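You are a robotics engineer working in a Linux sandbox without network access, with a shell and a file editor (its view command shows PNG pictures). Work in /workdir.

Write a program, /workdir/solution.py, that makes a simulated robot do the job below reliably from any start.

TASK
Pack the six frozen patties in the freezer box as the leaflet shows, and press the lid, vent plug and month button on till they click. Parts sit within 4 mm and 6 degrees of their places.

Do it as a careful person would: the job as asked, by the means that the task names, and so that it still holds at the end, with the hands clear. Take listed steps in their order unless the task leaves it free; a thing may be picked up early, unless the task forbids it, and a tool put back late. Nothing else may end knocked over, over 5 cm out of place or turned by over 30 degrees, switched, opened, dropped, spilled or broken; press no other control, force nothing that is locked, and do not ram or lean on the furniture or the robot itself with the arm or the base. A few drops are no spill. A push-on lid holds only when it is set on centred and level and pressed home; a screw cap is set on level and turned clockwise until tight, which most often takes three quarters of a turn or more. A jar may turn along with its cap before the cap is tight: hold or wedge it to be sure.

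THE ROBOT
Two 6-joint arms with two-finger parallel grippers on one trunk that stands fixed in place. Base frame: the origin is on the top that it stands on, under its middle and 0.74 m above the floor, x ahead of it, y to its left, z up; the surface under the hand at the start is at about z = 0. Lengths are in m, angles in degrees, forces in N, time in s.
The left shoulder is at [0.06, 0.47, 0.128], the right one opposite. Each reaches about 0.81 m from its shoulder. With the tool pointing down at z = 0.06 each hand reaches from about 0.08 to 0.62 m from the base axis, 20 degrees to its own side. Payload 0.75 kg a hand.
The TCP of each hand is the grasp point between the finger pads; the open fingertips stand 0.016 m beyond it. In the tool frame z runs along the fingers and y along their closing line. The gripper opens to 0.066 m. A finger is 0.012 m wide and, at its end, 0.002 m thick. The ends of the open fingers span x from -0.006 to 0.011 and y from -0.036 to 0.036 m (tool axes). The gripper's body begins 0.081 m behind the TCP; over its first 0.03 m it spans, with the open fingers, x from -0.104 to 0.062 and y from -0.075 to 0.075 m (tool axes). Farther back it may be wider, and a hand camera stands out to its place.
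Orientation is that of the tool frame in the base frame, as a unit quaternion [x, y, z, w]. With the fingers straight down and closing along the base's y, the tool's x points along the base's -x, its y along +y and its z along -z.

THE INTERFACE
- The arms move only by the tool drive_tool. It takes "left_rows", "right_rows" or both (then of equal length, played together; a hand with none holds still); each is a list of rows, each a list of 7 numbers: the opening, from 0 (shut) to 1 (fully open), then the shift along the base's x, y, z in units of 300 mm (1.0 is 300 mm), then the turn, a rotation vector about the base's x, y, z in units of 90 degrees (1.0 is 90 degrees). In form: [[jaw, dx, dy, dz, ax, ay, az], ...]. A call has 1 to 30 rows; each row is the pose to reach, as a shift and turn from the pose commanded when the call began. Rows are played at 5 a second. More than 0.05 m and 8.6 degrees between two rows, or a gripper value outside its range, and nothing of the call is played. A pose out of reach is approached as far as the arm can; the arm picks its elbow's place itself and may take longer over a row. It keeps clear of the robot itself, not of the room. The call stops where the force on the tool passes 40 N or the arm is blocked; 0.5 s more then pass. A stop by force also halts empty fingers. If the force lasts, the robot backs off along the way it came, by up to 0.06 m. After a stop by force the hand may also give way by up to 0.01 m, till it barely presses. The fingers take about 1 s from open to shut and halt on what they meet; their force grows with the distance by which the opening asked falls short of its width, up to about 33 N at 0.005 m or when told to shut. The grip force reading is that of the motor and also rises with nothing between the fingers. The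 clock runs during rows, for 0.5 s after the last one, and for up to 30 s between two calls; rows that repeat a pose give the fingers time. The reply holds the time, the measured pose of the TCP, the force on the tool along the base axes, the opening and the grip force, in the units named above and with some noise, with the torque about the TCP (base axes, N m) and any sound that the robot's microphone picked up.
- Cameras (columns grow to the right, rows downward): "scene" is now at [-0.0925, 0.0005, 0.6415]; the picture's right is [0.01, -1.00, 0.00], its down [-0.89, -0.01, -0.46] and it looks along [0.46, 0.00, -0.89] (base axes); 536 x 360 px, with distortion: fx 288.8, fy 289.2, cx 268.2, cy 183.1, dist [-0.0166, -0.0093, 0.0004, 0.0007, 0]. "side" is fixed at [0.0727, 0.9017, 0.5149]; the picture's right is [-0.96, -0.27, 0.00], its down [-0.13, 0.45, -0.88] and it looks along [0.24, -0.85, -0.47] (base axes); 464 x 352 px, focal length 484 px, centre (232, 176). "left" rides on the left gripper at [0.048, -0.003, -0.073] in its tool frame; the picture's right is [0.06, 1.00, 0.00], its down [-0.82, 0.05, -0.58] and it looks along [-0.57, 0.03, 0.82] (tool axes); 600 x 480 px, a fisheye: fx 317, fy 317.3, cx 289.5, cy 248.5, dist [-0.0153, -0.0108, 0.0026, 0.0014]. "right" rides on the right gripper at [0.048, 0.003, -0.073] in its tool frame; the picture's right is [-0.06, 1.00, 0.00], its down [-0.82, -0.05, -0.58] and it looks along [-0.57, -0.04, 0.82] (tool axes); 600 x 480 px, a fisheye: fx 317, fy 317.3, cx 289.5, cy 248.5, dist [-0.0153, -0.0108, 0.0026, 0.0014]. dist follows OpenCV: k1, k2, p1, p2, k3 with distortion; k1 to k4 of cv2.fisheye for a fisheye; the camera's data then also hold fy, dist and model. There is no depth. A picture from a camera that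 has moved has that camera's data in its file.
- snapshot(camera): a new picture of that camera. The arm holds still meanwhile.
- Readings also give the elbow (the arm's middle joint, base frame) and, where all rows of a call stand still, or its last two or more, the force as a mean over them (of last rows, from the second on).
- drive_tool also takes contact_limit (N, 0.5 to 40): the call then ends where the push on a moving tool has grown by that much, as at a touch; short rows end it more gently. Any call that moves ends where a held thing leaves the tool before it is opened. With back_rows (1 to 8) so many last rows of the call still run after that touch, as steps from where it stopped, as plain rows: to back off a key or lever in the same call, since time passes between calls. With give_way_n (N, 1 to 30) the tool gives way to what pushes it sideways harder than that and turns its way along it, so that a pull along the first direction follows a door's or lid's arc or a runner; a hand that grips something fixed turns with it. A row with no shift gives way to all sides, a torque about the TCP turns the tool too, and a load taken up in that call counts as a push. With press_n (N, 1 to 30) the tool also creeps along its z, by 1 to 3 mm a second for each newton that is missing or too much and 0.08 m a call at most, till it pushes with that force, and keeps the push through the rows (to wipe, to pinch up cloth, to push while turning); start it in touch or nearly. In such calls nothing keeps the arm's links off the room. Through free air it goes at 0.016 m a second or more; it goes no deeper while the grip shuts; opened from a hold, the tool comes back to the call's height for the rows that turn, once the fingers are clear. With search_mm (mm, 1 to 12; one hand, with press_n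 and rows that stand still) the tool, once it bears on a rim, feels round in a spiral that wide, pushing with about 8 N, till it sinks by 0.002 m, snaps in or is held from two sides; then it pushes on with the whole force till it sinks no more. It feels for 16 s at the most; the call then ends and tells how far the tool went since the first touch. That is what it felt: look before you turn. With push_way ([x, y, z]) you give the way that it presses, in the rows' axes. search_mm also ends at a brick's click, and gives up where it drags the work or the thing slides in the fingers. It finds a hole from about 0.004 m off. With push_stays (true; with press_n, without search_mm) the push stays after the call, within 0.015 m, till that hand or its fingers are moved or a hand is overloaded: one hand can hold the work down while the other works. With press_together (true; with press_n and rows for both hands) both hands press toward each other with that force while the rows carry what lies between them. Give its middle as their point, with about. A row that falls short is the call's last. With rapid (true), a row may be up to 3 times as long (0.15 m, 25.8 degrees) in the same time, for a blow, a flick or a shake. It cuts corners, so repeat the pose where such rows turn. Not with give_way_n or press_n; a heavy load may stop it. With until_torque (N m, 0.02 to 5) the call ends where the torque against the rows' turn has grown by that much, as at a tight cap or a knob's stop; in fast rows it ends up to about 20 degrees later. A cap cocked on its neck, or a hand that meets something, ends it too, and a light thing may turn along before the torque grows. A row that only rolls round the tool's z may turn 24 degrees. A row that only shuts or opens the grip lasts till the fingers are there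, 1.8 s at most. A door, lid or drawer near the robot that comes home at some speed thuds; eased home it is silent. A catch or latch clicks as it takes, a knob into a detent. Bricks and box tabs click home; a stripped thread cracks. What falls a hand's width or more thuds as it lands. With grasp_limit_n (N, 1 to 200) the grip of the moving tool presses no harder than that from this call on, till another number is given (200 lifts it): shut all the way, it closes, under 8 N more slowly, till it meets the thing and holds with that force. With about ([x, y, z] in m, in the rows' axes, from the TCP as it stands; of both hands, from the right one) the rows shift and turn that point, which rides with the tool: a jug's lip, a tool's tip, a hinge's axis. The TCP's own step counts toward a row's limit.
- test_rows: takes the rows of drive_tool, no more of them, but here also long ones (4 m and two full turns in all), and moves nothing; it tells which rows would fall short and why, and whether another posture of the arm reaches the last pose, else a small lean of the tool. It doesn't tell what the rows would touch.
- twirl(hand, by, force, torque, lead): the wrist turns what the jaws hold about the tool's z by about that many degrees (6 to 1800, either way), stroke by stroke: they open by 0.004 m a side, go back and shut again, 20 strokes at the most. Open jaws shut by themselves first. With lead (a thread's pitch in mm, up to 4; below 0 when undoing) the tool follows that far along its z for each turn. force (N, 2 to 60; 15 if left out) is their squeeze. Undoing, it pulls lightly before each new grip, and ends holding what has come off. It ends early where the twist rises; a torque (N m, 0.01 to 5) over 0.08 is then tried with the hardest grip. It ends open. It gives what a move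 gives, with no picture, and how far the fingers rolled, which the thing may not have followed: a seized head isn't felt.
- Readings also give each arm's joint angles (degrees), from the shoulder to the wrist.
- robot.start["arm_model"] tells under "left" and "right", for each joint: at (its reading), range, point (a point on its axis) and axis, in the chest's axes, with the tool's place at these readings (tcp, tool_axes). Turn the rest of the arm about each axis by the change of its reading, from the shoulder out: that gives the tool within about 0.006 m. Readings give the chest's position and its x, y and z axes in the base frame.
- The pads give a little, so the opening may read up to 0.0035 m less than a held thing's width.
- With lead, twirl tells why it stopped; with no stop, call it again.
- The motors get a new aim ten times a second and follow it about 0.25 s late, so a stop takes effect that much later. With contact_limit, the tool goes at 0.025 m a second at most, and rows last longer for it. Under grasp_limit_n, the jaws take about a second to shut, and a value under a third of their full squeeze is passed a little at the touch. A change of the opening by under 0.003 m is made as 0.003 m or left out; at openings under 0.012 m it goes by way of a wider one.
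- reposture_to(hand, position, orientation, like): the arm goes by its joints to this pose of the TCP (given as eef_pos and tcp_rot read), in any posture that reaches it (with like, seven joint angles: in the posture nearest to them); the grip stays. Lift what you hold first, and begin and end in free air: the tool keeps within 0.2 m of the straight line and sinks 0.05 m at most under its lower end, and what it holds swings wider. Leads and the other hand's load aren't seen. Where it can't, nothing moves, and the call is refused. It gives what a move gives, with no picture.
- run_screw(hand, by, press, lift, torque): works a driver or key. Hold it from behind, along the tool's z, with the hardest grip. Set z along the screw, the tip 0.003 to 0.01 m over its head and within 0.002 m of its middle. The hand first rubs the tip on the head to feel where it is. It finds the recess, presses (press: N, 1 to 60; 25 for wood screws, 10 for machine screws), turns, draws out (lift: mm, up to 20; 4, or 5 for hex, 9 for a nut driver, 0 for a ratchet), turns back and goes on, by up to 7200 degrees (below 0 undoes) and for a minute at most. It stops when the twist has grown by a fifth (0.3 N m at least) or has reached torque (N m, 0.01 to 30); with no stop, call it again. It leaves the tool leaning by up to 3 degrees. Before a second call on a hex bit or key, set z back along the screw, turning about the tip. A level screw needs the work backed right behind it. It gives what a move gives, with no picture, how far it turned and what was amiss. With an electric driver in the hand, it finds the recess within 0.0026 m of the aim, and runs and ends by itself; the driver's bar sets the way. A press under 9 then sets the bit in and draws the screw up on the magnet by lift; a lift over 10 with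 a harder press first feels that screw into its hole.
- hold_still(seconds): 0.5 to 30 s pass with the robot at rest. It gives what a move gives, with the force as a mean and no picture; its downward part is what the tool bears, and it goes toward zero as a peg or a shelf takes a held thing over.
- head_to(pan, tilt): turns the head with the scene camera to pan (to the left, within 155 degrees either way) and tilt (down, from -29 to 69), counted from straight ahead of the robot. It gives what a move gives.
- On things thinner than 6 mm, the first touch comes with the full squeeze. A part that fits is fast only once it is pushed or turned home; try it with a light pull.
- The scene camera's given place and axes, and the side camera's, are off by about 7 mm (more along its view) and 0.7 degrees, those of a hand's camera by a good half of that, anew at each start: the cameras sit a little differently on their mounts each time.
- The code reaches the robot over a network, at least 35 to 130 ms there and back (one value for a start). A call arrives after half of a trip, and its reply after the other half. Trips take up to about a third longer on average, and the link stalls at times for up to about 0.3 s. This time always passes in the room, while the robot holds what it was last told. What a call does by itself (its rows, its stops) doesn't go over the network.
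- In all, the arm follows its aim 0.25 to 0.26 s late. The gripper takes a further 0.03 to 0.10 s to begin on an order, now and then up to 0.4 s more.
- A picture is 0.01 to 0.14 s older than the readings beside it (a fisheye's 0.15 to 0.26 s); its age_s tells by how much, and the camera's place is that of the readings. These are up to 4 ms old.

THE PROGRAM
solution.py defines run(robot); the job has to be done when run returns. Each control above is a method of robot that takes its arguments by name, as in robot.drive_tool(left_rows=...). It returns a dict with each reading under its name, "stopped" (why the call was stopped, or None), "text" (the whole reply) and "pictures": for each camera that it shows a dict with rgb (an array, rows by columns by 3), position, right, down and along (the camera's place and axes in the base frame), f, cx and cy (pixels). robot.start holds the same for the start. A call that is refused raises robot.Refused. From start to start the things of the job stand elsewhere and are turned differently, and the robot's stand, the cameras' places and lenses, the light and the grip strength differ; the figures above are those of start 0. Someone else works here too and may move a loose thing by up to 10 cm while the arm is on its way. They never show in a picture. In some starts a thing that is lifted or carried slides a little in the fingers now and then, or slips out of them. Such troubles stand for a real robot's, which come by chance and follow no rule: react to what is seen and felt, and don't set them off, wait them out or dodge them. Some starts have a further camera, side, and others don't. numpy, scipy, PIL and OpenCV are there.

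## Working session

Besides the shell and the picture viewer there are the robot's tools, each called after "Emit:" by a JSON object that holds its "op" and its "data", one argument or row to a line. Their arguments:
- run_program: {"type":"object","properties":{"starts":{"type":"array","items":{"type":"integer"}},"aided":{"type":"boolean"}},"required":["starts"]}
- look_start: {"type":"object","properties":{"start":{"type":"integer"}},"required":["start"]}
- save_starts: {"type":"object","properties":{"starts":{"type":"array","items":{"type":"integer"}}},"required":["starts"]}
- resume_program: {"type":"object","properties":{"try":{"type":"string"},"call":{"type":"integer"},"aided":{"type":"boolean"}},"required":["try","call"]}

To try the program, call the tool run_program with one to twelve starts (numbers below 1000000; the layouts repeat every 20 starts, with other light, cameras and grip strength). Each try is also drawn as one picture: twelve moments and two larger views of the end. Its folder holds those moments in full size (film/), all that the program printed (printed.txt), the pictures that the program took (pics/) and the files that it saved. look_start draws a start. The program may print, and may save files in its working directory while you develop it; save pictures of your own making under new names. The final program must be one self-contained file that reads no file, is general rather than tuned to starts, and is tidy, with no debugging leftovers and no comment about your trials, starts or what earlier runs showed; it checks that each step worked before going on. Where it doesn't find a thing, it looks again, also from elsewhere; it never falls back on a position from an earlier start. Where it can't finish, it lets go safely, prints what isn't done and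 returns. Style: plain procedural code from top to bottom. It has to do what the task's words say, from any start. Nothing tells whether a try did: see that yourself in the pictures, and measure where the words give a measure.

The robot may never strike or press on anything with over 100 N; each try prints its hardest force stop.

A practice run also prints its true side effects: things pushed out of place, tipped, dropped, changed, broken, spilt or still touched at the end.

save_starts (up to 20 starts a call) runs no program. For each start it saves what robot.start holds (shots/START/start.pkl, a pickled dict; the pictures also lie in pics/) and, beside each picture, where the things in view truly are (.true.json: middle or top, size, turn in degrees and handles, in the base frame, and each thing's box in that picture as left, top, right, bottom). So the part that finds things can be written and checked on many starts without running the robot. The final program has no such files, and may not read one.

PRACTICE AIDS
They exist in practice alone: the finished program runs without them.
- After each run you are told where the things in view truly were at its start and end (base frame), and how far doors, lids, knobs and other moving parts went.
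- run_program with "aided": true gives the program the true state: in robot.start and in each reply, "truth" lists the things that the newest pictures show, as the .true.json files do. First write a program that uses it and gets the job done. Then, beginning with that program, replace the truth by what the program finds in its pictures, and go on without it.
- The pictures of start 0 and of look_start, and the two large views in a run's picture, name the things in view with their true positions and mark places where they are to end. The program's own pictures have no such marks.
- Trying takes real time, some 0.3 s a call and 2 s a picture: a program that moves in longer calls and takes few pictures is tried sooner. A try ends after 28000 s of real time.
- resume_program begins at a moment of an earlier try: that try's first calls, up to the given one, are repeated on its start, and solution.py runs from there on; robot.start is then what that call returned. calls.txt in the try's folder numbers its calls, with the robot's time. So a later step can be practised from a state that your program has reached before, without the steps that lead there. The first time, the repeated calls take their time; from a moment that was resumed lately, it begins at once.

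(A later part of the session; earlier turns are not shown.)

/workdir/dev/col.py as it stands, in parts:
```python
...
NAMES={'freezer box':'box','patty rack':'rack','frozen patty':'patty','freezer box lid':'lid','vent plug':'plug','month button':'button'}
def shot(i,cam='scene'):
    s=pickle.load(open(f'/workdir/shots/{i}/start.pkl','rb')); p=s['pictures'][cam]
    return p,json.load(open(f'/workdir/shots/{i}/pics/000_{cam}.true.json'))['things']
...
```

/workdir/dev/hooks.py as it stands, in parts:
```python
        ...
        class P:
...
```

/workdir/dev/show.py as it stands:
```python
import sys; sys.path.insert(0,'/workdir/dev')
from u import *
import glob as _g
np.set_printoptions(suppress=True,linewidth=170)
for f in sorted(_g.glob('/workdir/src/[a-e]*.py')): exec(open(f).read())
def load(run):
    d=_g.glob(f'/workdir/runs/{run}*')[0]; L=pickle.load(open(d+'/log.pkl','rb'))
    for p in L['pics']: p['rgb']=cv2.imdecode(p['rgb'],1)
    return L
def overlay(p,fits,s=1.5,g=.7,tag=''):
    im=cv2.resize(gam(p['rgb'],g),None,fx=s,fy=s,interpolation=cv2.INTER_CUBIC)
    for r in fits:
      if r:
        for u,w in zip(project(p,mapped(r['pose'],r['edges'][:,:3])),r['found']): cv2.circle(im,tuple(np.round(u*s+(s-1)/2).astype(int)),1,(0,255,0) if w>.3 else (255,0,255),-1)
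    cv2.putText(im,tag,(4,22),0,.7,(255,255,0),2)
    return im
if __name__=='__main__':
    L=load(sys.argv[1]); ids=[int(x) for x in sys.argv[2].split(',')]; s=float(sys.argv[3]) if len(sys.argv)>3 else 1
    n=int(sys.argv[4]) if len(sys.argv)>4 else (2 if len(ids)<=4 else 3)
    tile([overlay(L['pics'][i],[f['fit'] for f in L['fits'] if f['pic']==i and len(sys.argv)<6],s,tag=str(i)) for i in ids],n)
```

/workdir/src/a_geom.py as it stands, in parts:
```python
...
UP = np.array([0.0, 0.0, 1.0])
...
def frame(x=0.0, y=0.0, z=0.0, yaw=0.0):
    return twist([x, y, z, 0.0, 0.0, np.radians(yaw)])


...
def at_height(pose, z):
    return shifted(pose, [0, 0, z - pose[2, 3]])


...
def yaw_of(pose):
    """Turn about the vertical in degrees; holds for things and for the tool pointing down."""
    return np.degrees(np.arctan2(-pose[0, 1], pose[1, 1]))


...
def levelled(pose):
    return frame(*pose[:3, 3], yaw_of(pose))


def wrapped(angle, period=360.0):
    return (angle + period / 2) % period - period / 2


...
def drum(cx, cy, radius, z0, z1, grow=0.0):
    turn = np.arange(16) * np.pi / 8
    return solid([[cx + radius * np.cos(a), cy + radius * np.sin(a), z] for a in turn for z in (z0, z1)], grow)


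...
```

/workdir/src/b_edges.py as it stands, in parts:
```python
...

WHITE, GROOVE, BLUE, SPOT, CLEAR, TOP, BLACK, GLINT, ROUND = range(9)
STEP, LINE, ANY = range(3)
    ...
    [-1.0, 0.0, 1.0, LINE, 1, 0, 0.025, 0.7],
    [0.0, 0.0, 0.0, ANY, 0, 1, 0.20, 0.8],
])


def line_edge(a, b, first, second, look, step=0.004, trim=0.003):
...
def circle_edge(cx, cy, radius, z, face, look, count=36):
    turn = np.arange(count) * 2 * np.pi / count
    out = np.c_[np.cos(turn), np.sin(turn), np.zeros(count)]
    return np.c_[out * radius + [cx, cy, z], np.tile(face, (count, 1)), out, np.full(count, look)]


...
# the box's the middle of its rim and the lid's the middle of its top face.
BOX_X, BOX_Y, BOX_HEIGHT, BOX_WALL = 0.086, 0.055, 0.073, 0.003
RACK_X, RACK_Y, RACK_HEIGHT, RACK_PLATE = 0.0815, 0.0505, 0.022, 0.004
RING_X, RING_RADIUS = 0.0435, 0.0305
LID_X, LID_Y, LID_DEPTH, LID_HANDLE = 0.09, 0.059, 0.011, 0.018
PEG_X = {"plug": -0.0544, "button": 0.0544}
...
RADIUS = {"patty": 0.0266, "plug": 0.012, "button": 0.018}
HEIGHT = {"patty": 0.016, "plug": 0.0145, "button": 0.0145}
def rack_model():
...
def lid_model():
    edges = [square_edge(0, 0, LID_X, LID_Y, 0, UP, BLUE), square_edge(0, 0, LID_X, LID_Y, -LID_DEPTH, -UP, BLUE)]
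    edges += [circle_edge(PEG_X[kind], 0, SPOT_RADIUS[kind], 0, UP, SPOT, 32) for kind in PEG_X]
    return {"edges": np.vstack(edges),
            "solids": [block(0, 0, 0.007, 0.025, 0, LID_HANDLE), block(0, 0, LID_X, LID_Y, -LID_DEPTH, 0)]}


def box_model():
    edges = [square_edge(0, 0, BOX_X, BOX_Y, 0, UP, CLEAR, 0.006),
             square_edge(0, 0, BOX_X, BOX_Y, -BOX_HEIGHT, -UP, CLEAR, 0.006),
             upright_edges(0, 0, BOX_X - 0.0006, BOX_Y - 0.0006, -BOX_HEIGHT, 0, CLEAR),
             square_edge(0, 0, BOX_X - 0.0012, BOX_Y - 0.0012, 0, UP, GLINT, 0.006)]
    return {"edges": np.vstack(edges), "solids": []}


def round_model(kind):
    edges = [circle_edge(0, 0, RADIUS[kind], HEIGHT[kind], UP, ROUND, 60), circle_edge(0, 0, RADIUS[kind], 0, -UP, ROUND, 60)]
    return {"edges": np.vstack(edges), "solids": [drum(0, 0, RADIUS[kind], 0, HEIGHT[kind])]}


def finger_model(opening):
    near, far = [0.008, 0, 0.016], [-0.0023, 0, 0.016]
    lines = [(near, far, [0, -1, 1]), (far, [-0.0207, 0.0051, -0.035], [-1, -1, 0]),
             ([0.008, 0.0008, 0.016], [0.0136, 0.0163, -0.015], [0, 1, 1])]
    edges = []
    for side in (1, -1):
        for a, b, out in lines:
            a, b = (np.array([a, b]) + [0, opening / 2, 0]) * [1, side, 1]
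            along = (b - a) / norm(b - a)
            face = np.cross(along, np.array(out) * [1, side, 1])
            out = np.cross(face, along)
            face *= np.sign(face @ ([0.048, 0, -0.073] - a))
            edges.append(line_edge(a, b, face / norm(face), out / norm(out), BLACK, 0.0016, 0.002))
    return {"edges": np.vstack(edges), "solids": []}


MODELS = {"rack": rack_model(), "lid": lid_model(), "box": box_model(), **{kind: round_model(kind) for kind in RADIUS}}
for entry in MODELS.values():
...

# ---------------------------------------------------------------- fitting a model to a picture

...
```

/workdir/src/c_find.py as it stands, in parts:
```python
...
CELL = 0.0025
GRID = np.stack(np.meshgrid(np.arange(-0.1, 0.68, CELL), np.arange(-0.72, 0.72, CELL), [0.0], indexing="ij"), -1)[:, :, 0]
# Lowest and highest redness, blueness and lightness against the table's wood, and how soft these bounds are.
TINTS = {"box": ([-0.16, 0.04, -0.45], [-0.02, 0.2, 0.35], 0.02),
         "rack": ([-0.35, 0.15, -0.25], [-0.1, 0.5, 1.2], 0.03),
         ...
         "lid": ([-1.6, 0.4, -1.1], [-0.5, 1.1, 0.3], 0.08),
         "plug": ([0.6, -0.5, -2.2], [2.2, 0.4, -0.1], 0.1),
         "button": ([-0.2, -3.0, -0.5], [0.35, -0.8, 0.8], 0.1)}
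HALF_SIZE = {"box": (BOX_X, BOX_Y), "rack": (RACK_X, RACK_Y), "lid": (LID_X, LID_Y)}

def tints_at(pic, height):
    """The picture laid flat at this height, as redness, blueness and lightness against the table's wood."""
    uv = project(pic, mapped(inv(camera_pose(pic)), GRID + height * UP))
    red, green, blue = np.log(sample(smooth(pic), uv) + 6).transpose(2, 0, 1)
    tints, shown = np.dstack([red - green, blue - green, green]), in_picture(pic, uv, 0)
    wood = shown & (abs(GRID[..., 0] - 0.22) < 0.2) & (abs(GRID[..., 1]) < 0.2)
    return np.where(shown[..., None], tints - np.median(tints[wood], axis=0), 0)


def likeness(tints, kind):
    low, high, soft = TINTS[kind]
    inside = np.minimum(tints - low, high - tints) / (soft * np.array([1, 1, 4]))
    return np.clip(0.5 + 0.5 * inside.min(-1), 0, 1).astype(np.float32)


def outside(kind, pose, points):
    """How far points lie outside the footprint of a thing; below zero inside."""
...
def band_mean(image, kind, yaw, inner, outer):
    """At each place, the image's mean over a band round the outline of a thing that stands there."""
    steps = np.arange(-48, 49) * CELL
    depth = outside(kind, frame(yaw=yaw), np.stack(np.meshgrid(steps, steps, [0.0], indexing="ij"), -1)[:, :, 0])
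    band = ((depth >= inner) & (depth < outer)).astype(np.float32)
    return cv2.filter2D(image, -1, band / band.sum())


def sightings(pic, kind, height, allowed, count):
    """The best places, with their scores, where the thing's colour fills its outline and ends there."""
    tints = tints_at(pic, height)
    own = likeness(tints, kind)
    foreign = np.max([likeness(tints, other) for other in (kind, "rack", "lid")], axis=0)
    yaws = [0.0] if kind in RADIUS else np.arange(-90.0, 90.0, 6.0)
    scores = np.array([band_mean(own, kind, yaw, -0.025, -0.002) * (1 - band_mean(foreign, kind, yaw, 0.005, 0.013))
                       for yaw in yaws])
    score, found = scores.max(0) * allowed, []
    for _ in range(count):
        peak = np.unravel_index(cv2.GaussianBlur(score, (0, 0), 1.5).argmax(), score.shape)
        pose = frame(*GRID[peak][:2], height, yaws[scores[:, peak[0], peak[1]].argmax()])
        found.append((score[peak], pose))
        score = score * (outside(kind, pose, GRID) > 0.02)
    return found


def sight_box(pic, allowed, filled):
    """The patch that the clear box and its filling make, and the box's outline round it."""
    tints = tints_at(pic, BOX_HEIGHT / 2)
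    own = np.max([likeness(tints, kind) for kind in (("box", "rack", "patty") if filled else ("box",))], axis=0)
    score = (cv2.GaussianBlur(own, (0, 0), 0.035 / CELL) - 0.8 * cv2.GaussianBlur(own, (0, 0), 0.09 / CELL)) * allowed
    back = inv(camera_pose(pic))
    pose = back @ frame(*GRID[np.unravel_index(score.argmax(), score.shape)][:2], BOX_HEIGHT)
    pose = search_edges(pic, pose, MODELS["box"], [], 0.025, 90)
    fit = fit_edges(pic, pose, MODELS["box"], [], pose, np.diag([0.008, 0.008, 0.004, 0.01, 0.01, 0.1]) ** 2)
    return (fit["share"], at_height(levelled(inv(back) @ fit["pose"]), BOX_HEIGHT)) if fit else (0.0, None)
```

```bash
cd /workdir; python3 - <<'E'
p='/workdir/src/b_edges.py'; s=open(p).read()
s=s.replace("GLINT, ROUND = range(9)","GLINT, MEAT, RED, YELLOW = range(11)")
s=s.replace("    [0.0, 0.0, 0.0, ANY, 0, 1, 0.20, 0.8],\n","    [0.0, 0.0, 0.0, ANY, 0, 1, 0.20, 0.8],\n    [1.0, -1.0, 0.0, STEP, 0, 1, 0.20, 0.6],\n    [0.0, 1.0, -1.0, STEP, 0, 1, 0.20, 0.6],\n")
s=s.replace("UP, ROUND, 60)","UP, MEAT, 60)")
open(p,'w').write(s)
E
sed -i '/^LOOKS=np.vstack/d' dev/rd.py; python3 dev/rd.py
```

```text
plug [12.  14.5 12.   0. ]  | 101 1.00 0.45 145.7 231.4 -12.7 | 102 0.92 0.49 146.2 232.8 -4.3 | 103 0.79 0.60 1.8 -0.2 19.7 | 104 0.48 0.26 8.4 0.2 27.3 | 106 0.55 0.81 11.0 -0.7 10.7
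plug [12. 13. 12.  0.]  | 101 1.00 0.39 145.7 231.6 -10.6 | 102 0.92 0.44 146.2 233.2 -2.0 | 103 0.77 0.60 2.5 -0.2 17.2 | 104 0.59 0.93 -4.9 0.2 27.6 | 106 0.79 0.90 -5.1 0.2 27.8
plug [12.  13.  11.5  0. ]  | 101 1.00 0.36 145.8 232.6 -7.6 | 102 0.92 0.53 146.1 234.1 -0.4 | 103 0.76 0.73 3.5 -0.2 15.7 | 104 0.60 0.94 -4.0 0.2 26.3 | 106 0.76 0.76 -4.1 0.2 26.6
plug [12.  12.5 11.5  0. ]  | 101 1.00 0.35 145.8 232.6 -7.0 | 102 0.92 0.54 146.1 234.2 0.4 | 103 0.76 0.74 3.7 -0.2 14.9 | 104 0.59 0.83 -3.7 0.1 25.4 | 106 0.78 0.74 -3.8 0.1 25.6
plug [11.8 13.  11.5  0. ]  | 101 1.00 0.37 145.8 232.8 -5.9 | 102 0.92 0.47 146.1 234.4 0.8 | 103 0.75 0.72 3.6 -0.3 15.2 | 104 0.58 1.00 -3.6 0.1 25.4 | 106 0.78 0.78 -3.9 0.1 25.9
button [18.  14.5 18.   0. ]  | 110 0.92 0.76 29.6 -273.2 -7.8 | 111 0.84 0.59 29.9 -274.3 -0.4 | 112 0.70 0.46 3.9 -0.2 18.3 | 113 0.68 0.35 3.8 -0.2 18.5 | 115 0.73 0.96 -2.0 -0.5 26.0 | 118 0.77 1.07 245.6 13.3 85.6
button [18. 13. 18.  0.]  | 110 0.93 0.74 29.6 -273.3 -5.8 | 111 0.84 0.55 29.9 -274.5 1.5 | 112 0.70 0.18 4.3 -0.2 16.2 | 113 0.66 0.42 4.2 -0.2 16.5 | 115 0.77 0.87 -1.4 -0.4 23.8 | 118 0.79 1.10 245.0 12.7 88.3
button [18.  13.  17.5  0. ]  | 110 0.96 0.66 29.7 -274.0 -4.2 | 111 0.86 0.64 29.8 -275.1 2.5 | 112 0.70 0.23 5.1 -0.0 15.2 | 113 0.66 0.51 5.0 -0.1 15.5 | 115 0.80 0.84 -0.5 -0.4 22.7 | 118 0.79 0.98 257.2 22.5 65.5
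button [17.8 13.  17.5  0. ]  | 110 0.93 0.67 29.7 -274.2 -2.8 | 111 0.86 0.59 29.8 -275.3 3.4 | 112 0.68 0.18 5.3 -0.0 14.7 | 113 0.69 0.49 5.0 -0.1 15.1 | 115 0.79 0.85 -0.4 -0.4 22.1 | 118 0.79 0.97 257.1 22.3 66.2
patty [26.6 16.  26.6  0. ]  | 19 0.99 0.64 1.5 | 20 0.97 0.76 1.9 | 21 0.79 1.12 22.5 | 27 0.99 0.62 2.1 | 28 0.92 0.76 2.4 | 29 0.85 0.94 24.9 | 46 1.00 0.58 2.5 | 47 0.94 0.80 2.4 | 48 0.85 1.01 22.5 | 73 1.00 0.59 1.3 | 74 0.94 0.82 2.0 | 75 0.86 0.99 22.4 | 53 0.97 0.69 27.7 | 80 0.90 0.98 48.2
patty [26.6 14.  26.6  2. ]  | 19 0.99 0.60 3.7 | 20 0.99 0.71 4.2 | 21 0.83 1.09 20.1 | 27 1.00 0.59 4.2 | 28 0.94 0.76 4.6 | 29 0.86 1.00 22.7 | 46 1.00 0.56 4.6 | 47 0.98 0.72 4.6 | 48 0.88 0.95 20.3 | 73 1.00 0.55 3.8 | 74 0.98 0.73 4.4 | 75 0.86 0.97 19.7 | 53 0.97 0.70 29.6 | 80 0.90 0.95 52.1
patty [26.6 13.  26.6  3. ]  | 19 1.00 0.59 4.8 | 20 1.00 0.71 5.3 | 21 0.85 1.01 18.9 | 27 1.00 0.58 5.3 | 28 0.94 0.82 5.7 | 29 0.84 0.99 21.5 | 46 1.00 0.55 5.7 | 47 0.99 0.70 5.8 | 48 0.89 0.95 19.1 | 73 1.00 0.54 5.0 | 74 1.00 0.72 5.7 | 75 0.88 1.00 18.3 | 53 0.97 0.70 30.6 | 80 0.87 1.00 53.8
patty [26.6 12.  26.6  3. ]  | 19 1.00 0.58 5.8 | 20 1.00 0.71 6.3 | 21 0.82 1.02 17.8 | 27 1.00 0.57 6.3 | 28 0.93 0.72 6.7 | 29 0.84 1.01 20.4 | 46 1.00 0.55 6.7 | 47 0.99 0.70 6.8 | 48 0.91 0.97 18.1 | 73 1.00 0.54 6.1 | 74 1.00 0.73 6.7 | 75 0.88 1.04 17.1 | 53 0.97 0.71 31.6 | 80 0.90 0.99 55.4
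```

```bash
cd /workdir; python3 dev/show.py 008 100,104,107,108,116,117 1.1 3 x
```

```text
(no output)
```

View /workdir/v.png

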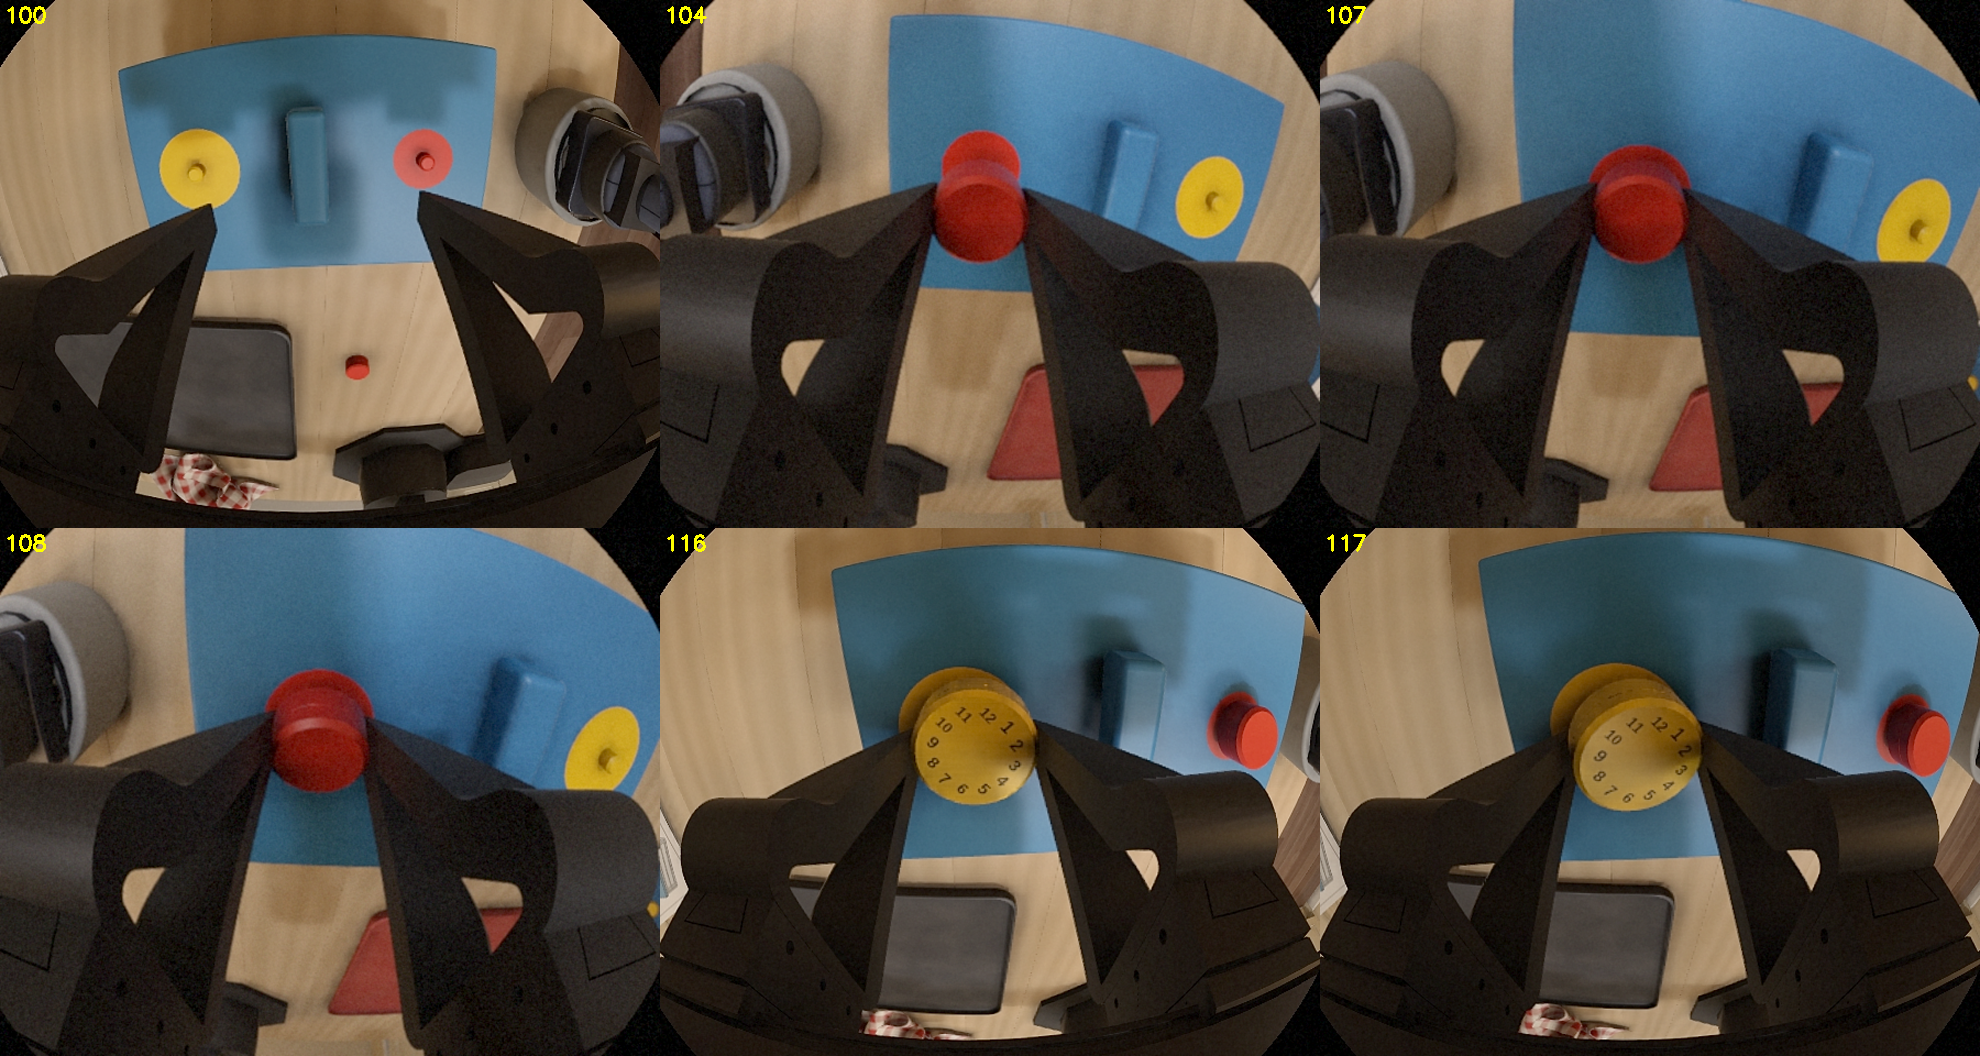

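```bash
cd /workdir; python3 - <<'E'
p='/workdir/src/b_edges.py'; s=open(p).read()
s=s.replace("BOX_X, BOX_Y, BOX_HEIGHT, BOX_WALL = 0.086, 0.055, 0.073, 0.003","BOX_X, BOX_Y, BOX_HEIGHT, BOX_WALL, BOX_FLOOR = 0.086, 0.055, 0.073, 0.003, 0.004")
s=s.replace("LID_X, LID_Y, LID_DEPTH, LID_HANDLE = 0.09, 0.059, 0.011, 0.018","LID_X, LID_Y, LID_DEPTH, LID_HANDLE, LID_PLATE = 0.09, 0.059, 0.012, 0.017, 0.004")
a=s.index("def round_model"); b=s.index("def finger_model")
s=s[:a]+'''def patty_model():
    radius, top = RADIUS["patty"], HEIGHT["patty"] - 0.002
    return {"edges": np.vstack([circle_edge(0, 0, radius, top, UP, MEAT, 60), circle_edge(0, 0, radius, 0.002, -UP, MEAT, 60)]),
            "solids": [drum(0, 0, radius, 0.002, top)]}


def cap_model(kind, look):
    """A solid top over a skirt that lets some light through."""
    radius, top = RADIUS[kind], HEIGHT[kind] - 0.0015
    edges = [circle_edge(0, 0, radius, top, UP, look, 60), circle_edge(0, 0, radius, 0.0095, -UP, look, 30),
             circle_edge(0, 0, radius - 0.0004, 0, -UP, look, 60)]
    return {"edges": np.vstack(edges), "solids": [drum(0, 0, radius, 0.0095, top)]}


'''+s[b:]
a=s.index('MODELS = {'); b=s.index('# ---------------------------------------------------------------- fitting')
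s=s[:a]+'''MODELS = {"box": box_model(), "rack": rack_model(), "lid": lid_model(), "patty": patty_model(),
          "plug": cap_model("plug", RED), "button": cap_model("button", YELLOW)}
COVERS = {kind: [drum(0, 0, RADIUS[kind], 0, HEIGHT[kind], 0.0015)] if kind in RADIUS
          else [planes - [0, 0, 0, 0.0015] for planes in MODELS[kind]["solids"]] for kind in MODELS}
LEAST_SHARE = {"box": 0.5, "rack": 0.45, "lid": 0.6, "patty": 0.6, "plug": 0.45, "button": 0.45}


'''+s[b:]
open(p,'w').write(s)

p='/workdir/src/c_find.py'; s=open(p).read()
s=s.replace('"plug": ([0.6, -0.5, -2.2]','"plug": ([0.45, -0.5, -2.2]')
s=s.replace('TINTS = {"box"','TINTS = {"wood": ([-0.17, -0.3, -0.8], [0.2, 0.2, 0.45], 0.02),\n         "box"')
a=s.index('def sightings'); b=s.index('def sight_box')
s=s[:a]+'''def sightings(pic, kind, height, allowed):
    """The places where the thing's colour fills its outline and ends there, the best first."""
    tints = tints_at(pic, height)
    own = likeness(tints, kind)
    foreign = np.max([likeness(tints, other) for other in (kind, "rack", "lid")], axis=0)
    yaws, rim = ([0.0], 0.02) if kind in RADIUS else (np.arange(-90.0, 90.0, 6.0), 0.013)
    scores = np.array([band_mean(own, kind, yaw, -0.025, -0.002) * (1 - band_mean(foreign, kind, yaw, 0.005, rim))
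                       for yaw in yaws])
    score, found = scores.max(0) * allowed, []
    while len(found) < 8:
        peak = np.unravel_index(cv2.GaussianBlur(score, (0, 0), 1.5).argmax(), score.shape)
        if score[peak] < LEAST_SCORE[kind]:
            break
        found.append(frame(*GRID[peak][:2], height, yaws[scores[:, peak[0], peak[1]].argmax()]))
        score = score * (outside(kind, found[-1], GRID) > 0.02)
    return found


'''+s[b:]
s=s.replace('HALF_SIZE =','LEAST_SCORE = {"rack": 0.6, "lid": 0.5, "patty": 0.55, "plug": 0.6, "button": 0.4}\nHALF_SIZE =')
s=s.replace('''    return (fit["share"], at_height(levelled(inv(back) @ fit["pose"]), BOX_HEIGHT)) if fit else (0.0, None)
''','''    return [at_height(levelled(inv(back) @ fit["pose"]), BOX_HEIGHT)] if fit and fit["share"] > 0.25 else []


def sight_leaflet(pic):
    """The middle of the leaflet's foot: where the nearest wide stripe of printed paper begins."""
    tints = tints_at(pic, 0.0)
    paper = np.maximum(likeness(tints, "rack"), likeness(tints, "lid"))
    stripes = cv2.blur(paper, (int(2 * LEAFLET_HALF_WIDTH / CELL), 1))
    rows = np.flatnonzero(stripes.max(1) > 0.7)
    if len(rows) == 0:
        return np.array([GRID[-1, 0, 0], 0.0])
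    return GRID[rows[0], stripes[rows[0]:rows[0] + 6].mean(0).argmax(), :2]
''')
s=s.replace('HALF_SIZE =','LEAFLET_HALF_WIDTH = 0.21\nHALF_SIZE =',1)
open(p,'w').write(s)
E
cat > dev/det.py <<'E'
from col import *
import time, show
H={'rack':.008,'lid':.016,'patty':.012,'plug':.009,'button':.009}
reach=np.minimum(*[np.hypot(GRID[...,0]-.06,GRID[...,1]-s*.47) for s in (1,-1)])
base=(reach<.58)&(reach>.1)&(GRID[...,0]>-.06)
for i in range(int(sys.argv[1]),int(sys.argv[2])):
    p,T=shot(i); out='%2d'%i; allowed=base.copy(); t0=time.time()
    lf=sight_leaflet(p); t=[t for t in T if 'leaflet' in t['name']][0]; out+=' leaf %s'%np.round((lf-t['centre'][:2]+[.0965,0])*1e3)
    allowed&=(GRID[...,0]<lf[0])|(abs(GRID[...,1]-lf[1])>.24)
    def err(k,P):
        c=[t for t in T if NAMES.get(t['name'])==k]
        if not c: return 999,0
        t=min(c,key=lambda t:norm(P[:2,3]-t['centre'][:2])); return 1e3*norm(P[:2,3]-t['centre'][:2]),wrapped(yaw_of(P)-t['yaw'],180)
    for k in ('lid','rack','patty','plug','button'):
        S=sightings(p,k,H[k],allowed)
        out+=' | %s '%k+''.join('+' if err(k,P)[0]<40 else 'F%s'%np.round(P[:2,3],2) for P in S)
        if k=='lid': allowed&=outside(k,S[0],GRID)>0
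    print(out)
E
(python3 dev/det.py 0 20 > /tmp/a & python3 dev/det.py 20 40 > /tmp/b; wait); cat /tmp/a /tmp/b | cut -c1-190
```

```text
 0 leaf [9. 2.] | lid + | rack +++ | patty ++++++ | plug +F[0.43 0.51]F[0.39 0.64]F[ 0.51 -0.19]F[0.34 0.62]F[ 0.53 -0.24]F[0.44 0.56]F[ 0.4  -0.19] | button +
 1 leaf [31. 10.] | lid + | rack +++ | patty ++++++ | plug +F[0.37 0.68]F[0.41 0.57]F[0.29 0.65]F[ 0.49 -0.15]F[ 0.37 -0.14]F[0.41 0.62]F[ 0.32 -0.14] | button +
 2 leaf [14. 25.] | lid + | rack +++ | patty ++++++ | plug +F[ 0.47 -0.13]F[0.36 0.7 ]F[ 0.48 -0.18]F[0.4  0.69]F[0.29 0.72]F[ 0.36 -0.13]F[ 0.26 -0.13] | button +
 3 leaf [-2.  2.] | lid + | rack +++ | patty ++++++ | plug +F[ 0.17 -0.29]F[0.42 0.72]F[ 0.35 -0.05]F[ 0.19 -0.05]F[ 0.25 -0.05]F[ 0.3  -0.05] | button +
 4 leaf [ 31. -18.] | lid + | rack +++ | patty ++++++ | plug +F[0.4  0.72]F[0.51 0.72]F[ 0.43 -0.09]F[ 0.33 -0.09]F[ 0.27 -0.09]F[ 0.37 -0.09]F[ 0.47 -0.09] | button +
 5 leaf [19. -0.] | lid + | rack +++ | patty ++++++ | plug +F[0.45 0.72]F[ 0.42 -0.05]F[ 0.26 -0.05]F[ 0.32 -0.05]F[ 0.36 -0.05]F[0.49 0.71]F[0.45 0.66] | button +
 6 leaf [21. 12.] | lid + | rack +++ | patty ++++++ | plug +F[0.35 0.72]F[ 0.48 -0.14]F[0.36 0.67]F[ 0.49 -0.19]F[0.3  0.69]F[0.41 0.67]F[ 0.37 -0.14] | button +
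 7 leaf [ 6. 15.] | lid + | rack +++ | patty ++++++ | plug +F[0.39 0.65]F[ 0.51 -0.18]F[0.43 0.52]F[ 0.52 -0.22]F[ 0.41 -0.18]F[ 0.31 -0.18]F[0.43 0.56] | button +
 8 leaf [131.   0.] | lid + | rack +++ | patty ++++++ | plug +F[ 0.52 -0.18]F[ 0.53 -0.22]F[ 0.41 -0.18]F[ 0.22 -0.33]F[ 0.31 -0.18]F[ 0.25 -0.18]F[ 0.35 -0.18] | button +
 9 leaf [-11.   5.] | lid + | rack +++ | patty ++++++ | plug +F[ 0.35 -0.04]F[ 0.19 -0.04]F[ 0.29 -0.04]F[ 0.25 -0.04]F[ 0.39 -0.04] | button +
10 leaf [ 9. 20.] | lid + | rack +++ | patty ++++++ | plug +F[ 0.47 -0.13]F[ 0.48 -0.18]F[0.35 0.68]F[ 0.36 -0.13]F[ 0.26 -0.13]F[ 0.2  -0.13]F[ 0.4  -0.13] | button +
11 leaf [19. 14.] | lid + | rack +++ | patty ++++++ | plug +F[0.38 0.72]F[ 0.42 -0.1 ]F[ 0.32 -0.1 ]F[0.33 0.7 ]F[ 0.26 -0.1 ]F[ 0.37 -0.1 ]F[0.44 0.68] | button +
12 leaf [21. 30.] | lid + | rack +++ | patty ++++++ | plug +F[ 0.52 -0.13]F[ 0.54 -0.17]F[0.43 0.59]F[0.39 0.68]F[0.33 0.7 ]F[ 0.42 -0.13]F[ 0.31 -0.13] | button +
13 leaf [ 131. -100.] | lid + | rack +++ | patty ++++++ | plug +F[0.41 0.72]F[0.37 0.72]F[0.32 0.71]F[0.43 0.68]F[ 0.26 -0.08]F[ 0.31 -0.08]F[ 0.41 -0.08] | button +
14 leaf [131.   0.] | lid + | rack +++ | patty ++++++ | plug +F[ 0.55 -0.19]F[ 0.43 -0.19] | button +
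15 leaf [11. 12.] | lid + | rack +++ | patty ++++++ | plug +F[0.33 0.69]F[ 0.42 -0.08]F[ 0.32 -0.08]F[0.41 0.72]F[0.45 0.72] | button +
16 leaf [29. 15.] | lid + | rack +++ | patty ++++++ | plug +F[0.34 0.65]F[ 0.54 -0.2 ]F[0.33 0.6 ]F[ 0.42 -0.2 ]F[ 0.32 -0.2 ] | button +
17 leaf [24. 22.] | lid + | rack +++ | patty ++++++ | plug +F[0.33 0.72]F[0.42 0.72]F[ 0.43 -0.09]F[ 0.37 -0.08]F[ 0.32 -0.09]F[ 0.26 -0.09]F[0.45 0.64] | button +
18 leaf [ 4. 12.] | lid + | rack +++ | patty ++++++ | plug +F[0.33 0.72]F[ 0.46 -0.14]F[ 0.47 -0.18]F[0.34 0.68]F[ 0.35 -0.14]F[ 0.25 -0.14]F[ 0.17 -0.28] | button +
19 leaf [16. 10.] | lid + | rack +++ | patty ++++++ | plug +F[ 0.42 -0.09]F[0.33 0.69]F[ 0.26 -0.09]F[ 0.32 -0.09]F[ 0.36 -0.09]F[0.45 0.72]F[ 0.46 -0.09] | button +
20 leaf [16.  2.] | lid + | rack +++ | patty ++++++ | plug +F[ 0.52 -0.2 ]F[ 0.53 -0.24]F[ 0.41 -0.2 ]F[ 0.31 -0.19]F[ 0.25 -0.19]F[ 0.35 -0.19] | button +
21 leaf [36. 10.] | lid + | rack +++ | patty ++++++ | plug +F[ 0.49 -0.15]F[0.4  0.57]F[ 0.38 -0.15] | button +
22 leaf [4. 5.] | lid + | rack +++ | patty ++++++ | plug +F[ 0.47 -0.15]F[0.38 0.61]F[0.34 0.65]F[ 0.48 -0.19]F[0.37 0.56]F[ 0.26 -0.14]F[ 0.36 -0.14] | button +
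23 leaf [100.  39.] | lid + | rack +++ | patty ++++++ | plug +F[ 0.18 -0.3 ]F[ 0.37 -0.05]F[ 0.26 -0.05]F[ 0.31 -0.05] | button +
24 leaf [1. 7.] | lid + | rack +++ | patty ++++++ | plug +F[ 0.52 -0.14]F[ 0.4  -0.09]F[ 0.3  -0.09]F[ 0.24 -0.09]F[0.43 0.72]F[ 0.34 -0.09]F[ 0.44 -0.09] | button +
25 leaf [-9.  2.] | lid + | rack +++ | patty +++ | plug +F[0.42 0.72]F[ 0.4  -0.05]F[ 0.3  -0.04]F[ 0.34 -0.04] | button +
26 leaf [ 9. 12.] | lid + | rack +++ | patty ++++++ | plug +F[ 0.47 -0.14]F[0.28 0.69]F[0.34 0.67]F[0.38 0.57]F[ 0.48 -0.18]F[ 0.36 -0.14]F[ 0.26 -0.14] | button +
27 leaf [21. 10.] | lid + | rack ++ | patty ++++++ | plug +F[0.41 0.62]F[0.35 0.64]F[ 0.53 -0.2 ]F[0.4  0.66]F[ 0.41 -0.19]F[ 0.31 -0.19] | button +
28 leaf [131.   0.] | lid + | rack +++ | patty ++++++ | plug +F[ 0.52 -0.19]F[0.36 0.58]F[0.33 0.61]F[ 0.53 -0.23]F[ 0.41 -0.19]F[ 0.31 -0.19]F[ 0.23 -0.34] | button +
29 leaf [11. 10.] | lid + | rack +++ | patty ++++++ | plug +F[0.42 0.72]F[ 0.36 -0.04]F[ 0.2  -0.04]F[ 0.26 -0.04]F[ 0.31 -0.04]F[ 0.4  -0.04] | button +
30 leaf [ 4. 15.] | lid + | rack +++ | patty ++++++ | plug +F[ 0.47 -0.13]F[0.29 0.68]F[0.34 0.71]F[ 0.31 -0.13] | button +
31 leaf [12. 19.] | lid + | rack +++ | patty ++++++ | plug +F[ 0.51 -0.13]F[ 0.4  -0.09]F[ 0.24 -0.09]F[ 0.34 -0.09]F[ 0.3  -0.09]F[ 0.44 -0.08]F[0.31 0.69] | button +
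32 leaf [ -4. -25.] | lid + | rack +++ | patty ++++++ | plug +F[0.42 0.56]F[0.32 0.67]F[ 0.5  -0.15]F[0.39 0.66]F[0.31 0.63]F[ 0.39 -0.15]F[ 0.3  -0.15] | button +
33 leaf [6. 7.] | lid + | rack +++ | patty ++++++ | plug +F[0.4  0.72]F[ 0.41 -0.09]F[ 0.31 -0.09]F[0.43 0.61]F[ 0.26 -0.09]F[ 0.35 -0.09]F[0.31 0.68] | button +
34 leaf [131.   0.] | lid + | rack +++ | patty ++++++ | plug +F[ 0.52 -0.19]F[ 0.41 -0.19] | button +
35 leaf [16. 10.] | lid + | rack +++ | patty ++++++ | plug +F[0.33 0.69]F[ 0.42 -0.1 ]F[ 0.32 -0.1 ]F[ 0.26 -0.1 ]F[ 0.46 -0.1 ]F[ 0.36 -0.1 ]F[0.45 0.62] | button +
36 leaf [9. 5.] | lid + | rack +++ | patty ++++++ | plug +F[ 0.51 -0.19]F[ 0.52 -0.23]F[ 0.3  -0.18]F[ 0.41 -0.19]F[0.44 0.52] | button +
37 leaf [19.  5.] | lid + | rack +++ | patty ++++++ | plug +F[0.41 0.72]F[ 0.42 -0.1 ]F[ 0.32 -0.1 ]F[ 0.26 -0.1 ]F[ 0.36 -0.1 ]F[ 0.46 -0.1 ] | button +
38 leaf [ 9. 25.] | lid + | rack +++ | patty ++++++ | plug +F[ 0.47 -0.13]F[ 0.48 -0.17]F[ 0.36 -0.13]F[ 0.26 -0.13]F[ 0.17 -0.26]F[ 0.2  -0.13]F[ 0.31 -0.13] | button +
39 leaf [16. 15.] | lid + | rack +++ | patty ++++++ | plug +F[0.33 0.7 ]F[ 0.42 -0.09]F[ 0.32 -0.09]F[0.44 0.62]F[ 0.26 -0.09]F[0.44 0.67]F[ 0.46 -0.09] | button +
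```

```bash
cd /workdir; python3 - <<'E'
p='/workdir/src/c_find.py'; s=open(p).read()
s=s.replace("np.dstack([red - green, blue - green, green])","np.dstack([(blue - red) / 2, (blue + red) / 2 - green, green])")
s=s.replace("redness, blueness and lightness","blueness, pinkness and lightness")
open(p,'w').write(s)
E
cat > dev/col3.py <<'E'
from col import *
D={}
for i in range(40):
    p,T=shot(i); t0=tints_at(p,.012)
    # bias from the button
    b=[t for t in T if t['name']=='month button'][0]; m=cv2.GaussianBlur(t0[...,0]+t0[...,1],(0,0),3)*(norm(GRID[...,:2]-b['centre'][:2],axis=-1)<.05)
    rest=(abs(GRID[...,0]-.22)<.25)&(abs(GRID[...,1]-.04)<.3)
    for t in T:
        k=NAMES.get(t['name'])
        P=frame(*t['centre'][:2],0,t['yaw'])
        if not k:
            if 'tray' in t['name']:
                inside=(abs(GRID[...,0]-t['centre'][0]+.135)<.005)&(abs(GRID[...,1]-t['centre'][1])<.05); D.setdefault(t['name'],[]).append(np.percentile(t0[inside],[50,50,50],axis=0))
                rest&=~((abs(GRID[...,0]-t['centre'][0])<.2)&(abs(GRID[...,1]-t['centre'][1])<.17))
            continue
        rest&=outside(k,P,GRID)>(.07 if k=='box' else .04)
        if k in RADIUS:
            f={'patty':np.minimum(t0[...,1],.12)+.2*np.minimum(t0[...,2],0),'plug':t0[...,1],'button':-t0[...,1]}[k]; f=cv2.GaussianBlur(f,(0,0),4 if k=='patty' else 2)-99*(norm(GRID[...,:2]-t['centre'][:2],axis=-1)>.035)
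            P=frame(*GRID[np.unravel_index(f.argmax(),f.shape)][:2])
        v=t0[outside(k,P,GRID)<(-.004 if k in RADIUS else -.03)]
        if k=='patty' and np.median(v[:,2])<-.5: continue
        D.setdefault(k,[]).append(np.percentile(v,[15,50,85],axis=0))
    rest&=(np.hypot(GRID[...,0],GRID[...,1])>.1)&(GRID[...,0]>.05)&(GRID[...,0]<.42)
    D.setdefault('wood',[]).append(np.percentile(t0[rest],[5,50,95],axis=0))
for k,v in D.items():
    v=np.array(v); print('%-10s'%k,' | '.join('%5.2f %5.2f [%5.2f] %5.2f %5.2f'%(np.percentile(v[:,0,c],3),np.percentile(v[:,1,c],3),np.median(v[:,1,c]),np.percentile(v[:,1,c],97),np.percentile(v[:,2,c],97)) for c in range(3)))
E
python3 dev/col3.py
```

```text
box         0.04  0.06 [ 0.10]  0.12  0.14 |  0.00  0.01 [ 0.01]  0.02  0.03 | -0.21 -0.16 [-0.01]  0.10  0.15
rack        0.15  0.18 [ 0.24]  0.27  0.28 |  0.02  0.03 [ 0.04]  0.05  0.06 | -0.06  0.14 [ 0.50]  0.64  0.68
patty      -0.07 -0.05 [-0.00]  0.04  0.06 |  0.08  0.08 [ 0.11]  0.12  0.13 | -0.02  0.04 [ 0.19]  0.33  0.37
lid        -0.27  0.70 [ 0.78]  0.82  0.87 | -0.23 -0.15 [-0.13] -0.11  0.14 | -0.86 -0.57 [-0.46] -0.37  0.00
plug       -0.74 -0.69 [-0.50] -0.28 -0.27 |  0.45  0.48 [ 0.57]  0.62  0.78 | -2.23 -1.58 [-1.07] -0.41 -0.38
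button     -1.00 -0.94 [-0.89] -0.78 -0.66 | -0.95 -0.87 [-0.81] -0.75 -0.59 |  0.10  0.14 [ 0.19]  0.32  0.36
red tray   -0.53 -0.53 [-0.37] -0.35 -0.35 |  0.25  0.25 [ 0.47]  0.49  0.49 | -1.14 -1.14 [-1.06] -0.95 -0.95
black tray  0.21  0.21 [ 0.24]  0.26  0.26 |  0.05  0.05 [ 0.07]  0.09  0.09 | -0.88 -0.88 [-0.80] -0.64 -0.64
wood       -0.12 -0.02 [-0.01]  0.01  0.06 | -0.04 -0.01 [-0.01] -0.00  0.03 | -0.33  0.00 [ 0.05]  0.08  0.26
```

```bash
cd /workdir; python3 - <<'E'
p='/workdir/src/c_find.py'; s=open(p).read()
a=s.index('TINTS = {'); b=s.index('LEAST_SCORE')
s=s[:a]+'''TINTS = {"wood": ([-0.2, -0.09, -0.7], [0.17, 0.05, 0.45], 0.02),
         "box": ([0.04, -0.04, -0.45], [0.17, 0.06, 0.35], 0.02),
         "rack": ([0.14, -0.04, -0.25], [0.4, 0.11, 1.2], 0.03),
         "patty": ([-0.18, 0.05, -0.35], [0.12, 0.24, 0.8], 0.02),
         "lid": ([0.45, -0.4, -1.1], [1.4, 0.05, 0.3], 0.08),
         "plug": ([-1.1, 0.3, -2.4], [-0.15, 1.1, -0.05], 0.07),
         "button": ([-1.6, -1.5, -0.6], [-0.4, -0.35, 0.8], 0.1)}
'''+s[b:]
s=s.replace('for other in (kind, "rack", "lid")]','for other in (kind, "rack", "lid", "patty")]').replace("stripes.max(1) > 0.7","stripes.max(1) > 0.62")
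open(p,'w').write(s)
E
sed -i "s/        if k=='lid'/        if k=='button': B=sight_box(p,allowed,False); out+=' | box %.0f %.0f'%err('box',B[0]) if B else ' NO BOX'\n        if k=='lid'/" dev/det.py
(python3 dev/det.py 0 20 > /tmp/a & python3 dev/det.py 20 40 > /tmp/b; wait); cat /tmp/a /tmp/b | cut -c1-150
```

```text
 0 leaf [ 4. -0.] | lid + | rack +++ | patty ++++++ | plug + | button + | box 7 0
 1 leaf [31.  7.] | lid + | rack +++ | patty ++++++ | plug + | button + | box 23 -0
 2 leaf [11. 22.] | lid + | rack +++ | patty ++++++ | plug + | button + | box 12 -1
 3 leaf [-5.  2.] | lid + | rack +++ | patty ++++++ | plug +F[ 0.17 -0.29] | button + | box 2 -1
 4 leaf [ 26. -20.] | lid + | rack +++ | patty ++++++ | plug + | button + | box 23 -0
 5 leaf [19. -0.] | lid + | rack +++ | patty ++++++ | plug + | button + | box 12 -0
 6 leaf [19. 10.] | lid + | rack +++ | patty ++++++ | plug + | button + | box 16 -0
 7 leaf [ 1. 12.] | lid + | rack +++ | patty ++++++ | plug + | button + | box 9 2
 8 leaf [ 6. 22.] | lid + | rack +++ | patty ++++++ | plug +F[ 0.22 -0.34] | button + | box 15 0
 9 leaf [-14.   2.] | lid + | rack +++ | patty ++++++ | plug + | button + | box 11 -0
10 leaf [ 6. 17.] | lid + | rack +++ | patty ++++++ | plug + | button + | box 10 -0
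11 leaf [17. 14.] | lid + | rack +++ | patty ++++++ | plug + | button + | box 48 -89
12 leaf [19. 27.] | lid + | rack +++ | patty ++++++F[0.27 0.65] | plug + | button + | box 9 2
13 leaf [  6. -25.] | lid + | rack +++ | patty ++++++ | plug + | button + | box 17 1
14 leaf [44. 22.] | lid + | rack +++ | patty ++++++ | plug + | button + | box 17 1
15 leaf [ 9. 12.] | lid + | rack +++ | patty ++++++F[0.35 0.72] | plug + | button + | box 13 -1
16 leaf [26. 15.] | lid + | rack +++ | patty ++++++ | plug + | button + | box 13 -0
17 leaf [21. 22.] | lid + | rack +++ | patty ++++++ | plug + | button + | box 17 -1
18 leaf [ 1. 12.] | lid + | rack +++ | patty ++++++ | plug +F[ 0.17 -0.28] | button + | box 6 1
19 leaf [14. 10.] | lid + | rack +++ | patty ++++++F[0.35 0.72] | plug + | button + | box 11 1
20 leaf [16. -0.] | lid + | rack +++ | patty ++++++F[0.28 0.58] | plug + | button + | box 8 -0
21 leaf [31.  7.] | lid + | rack +++ | patty ++++++ | plug + | button + | box 22 0
22 leaf [4. 5.] | lid + | rack +++ | patty ++++++ | plug + | button + | box 5 0
23 leaf [90. 37.] | lid + | rack +++ | patty ++++++ | plug +F[ 0.19 -0.3 ] | button + | box 6 0
24 leaf [-1.  5.] | lid + | rack +++ | patty ++++++F[0.33 0.72] | plug + | button + | box 3 1
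25 leaf [-11.   2.] | lid + | rack +++ | patty ++++++ | plug + | button + | box 6 0
26 leaf [ 6. 12.] | lid + | rack +++ | patty ++++++ | plug + | button + | box 6 0
27 leaf [19. 10.] | lid + | rack ++ | patty ++++++ | plug + | button + | box 9 1
28 leaf [6. 7.] | lid + | rack +++ | patty ++++++ | plug +F[ 0.23 -0.35] | button + | box 10 1
29 leaf [-154.  502.] | lid + | rack ++ | patty ++++++ | plug + | button + | box 7 -0
30 leaf [ 1. 12.] | lid + | rack +++ | patty ++++++ | plug + | button + | box 502 -43
31 leaf [-13.  14.] | lid + | rack +++ | patty ++++++F[0.33 0.72] | plug + | button + | box 14 -0
32 leaf [ -9. -28.] | lid + | rack +++ | patty ++++++ | plug + | button + | box 11 -0
33 leaf [4. 7.] | lid + | rack +++ | patty ++++++ | plug + | button + | box 4 0
34 leaf [131.   0.] | lid + | rack +++ | patty ++++++F[0.28 0.58] | plug + | button + | box 7 -1
35 leaf [14.  7.] | lid + | rack +++ | patty ++++++F[0.35 0.72] | plug + | button + | box 9 -2
36 leaf [4. 5.] | lid + | rack +++ | patty ++++++ | plug + | button + | box 5 -1
37 leaf [16.  2.] | lid + | rack +++ | patty ++++++ | plug + | button + | box 15 -0
38 leaf [ 6. 25.] | lid + | rack +++ | patty ++++++ | plug +F[ 0.18 -0.27]F[ 0.18 -0.22] | button + | box 15 1
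39 leaf [14. 12.] | lid + | rack +++ | patty ++++++F[0.34 0.72] | plug + | button + | box 11 2
```

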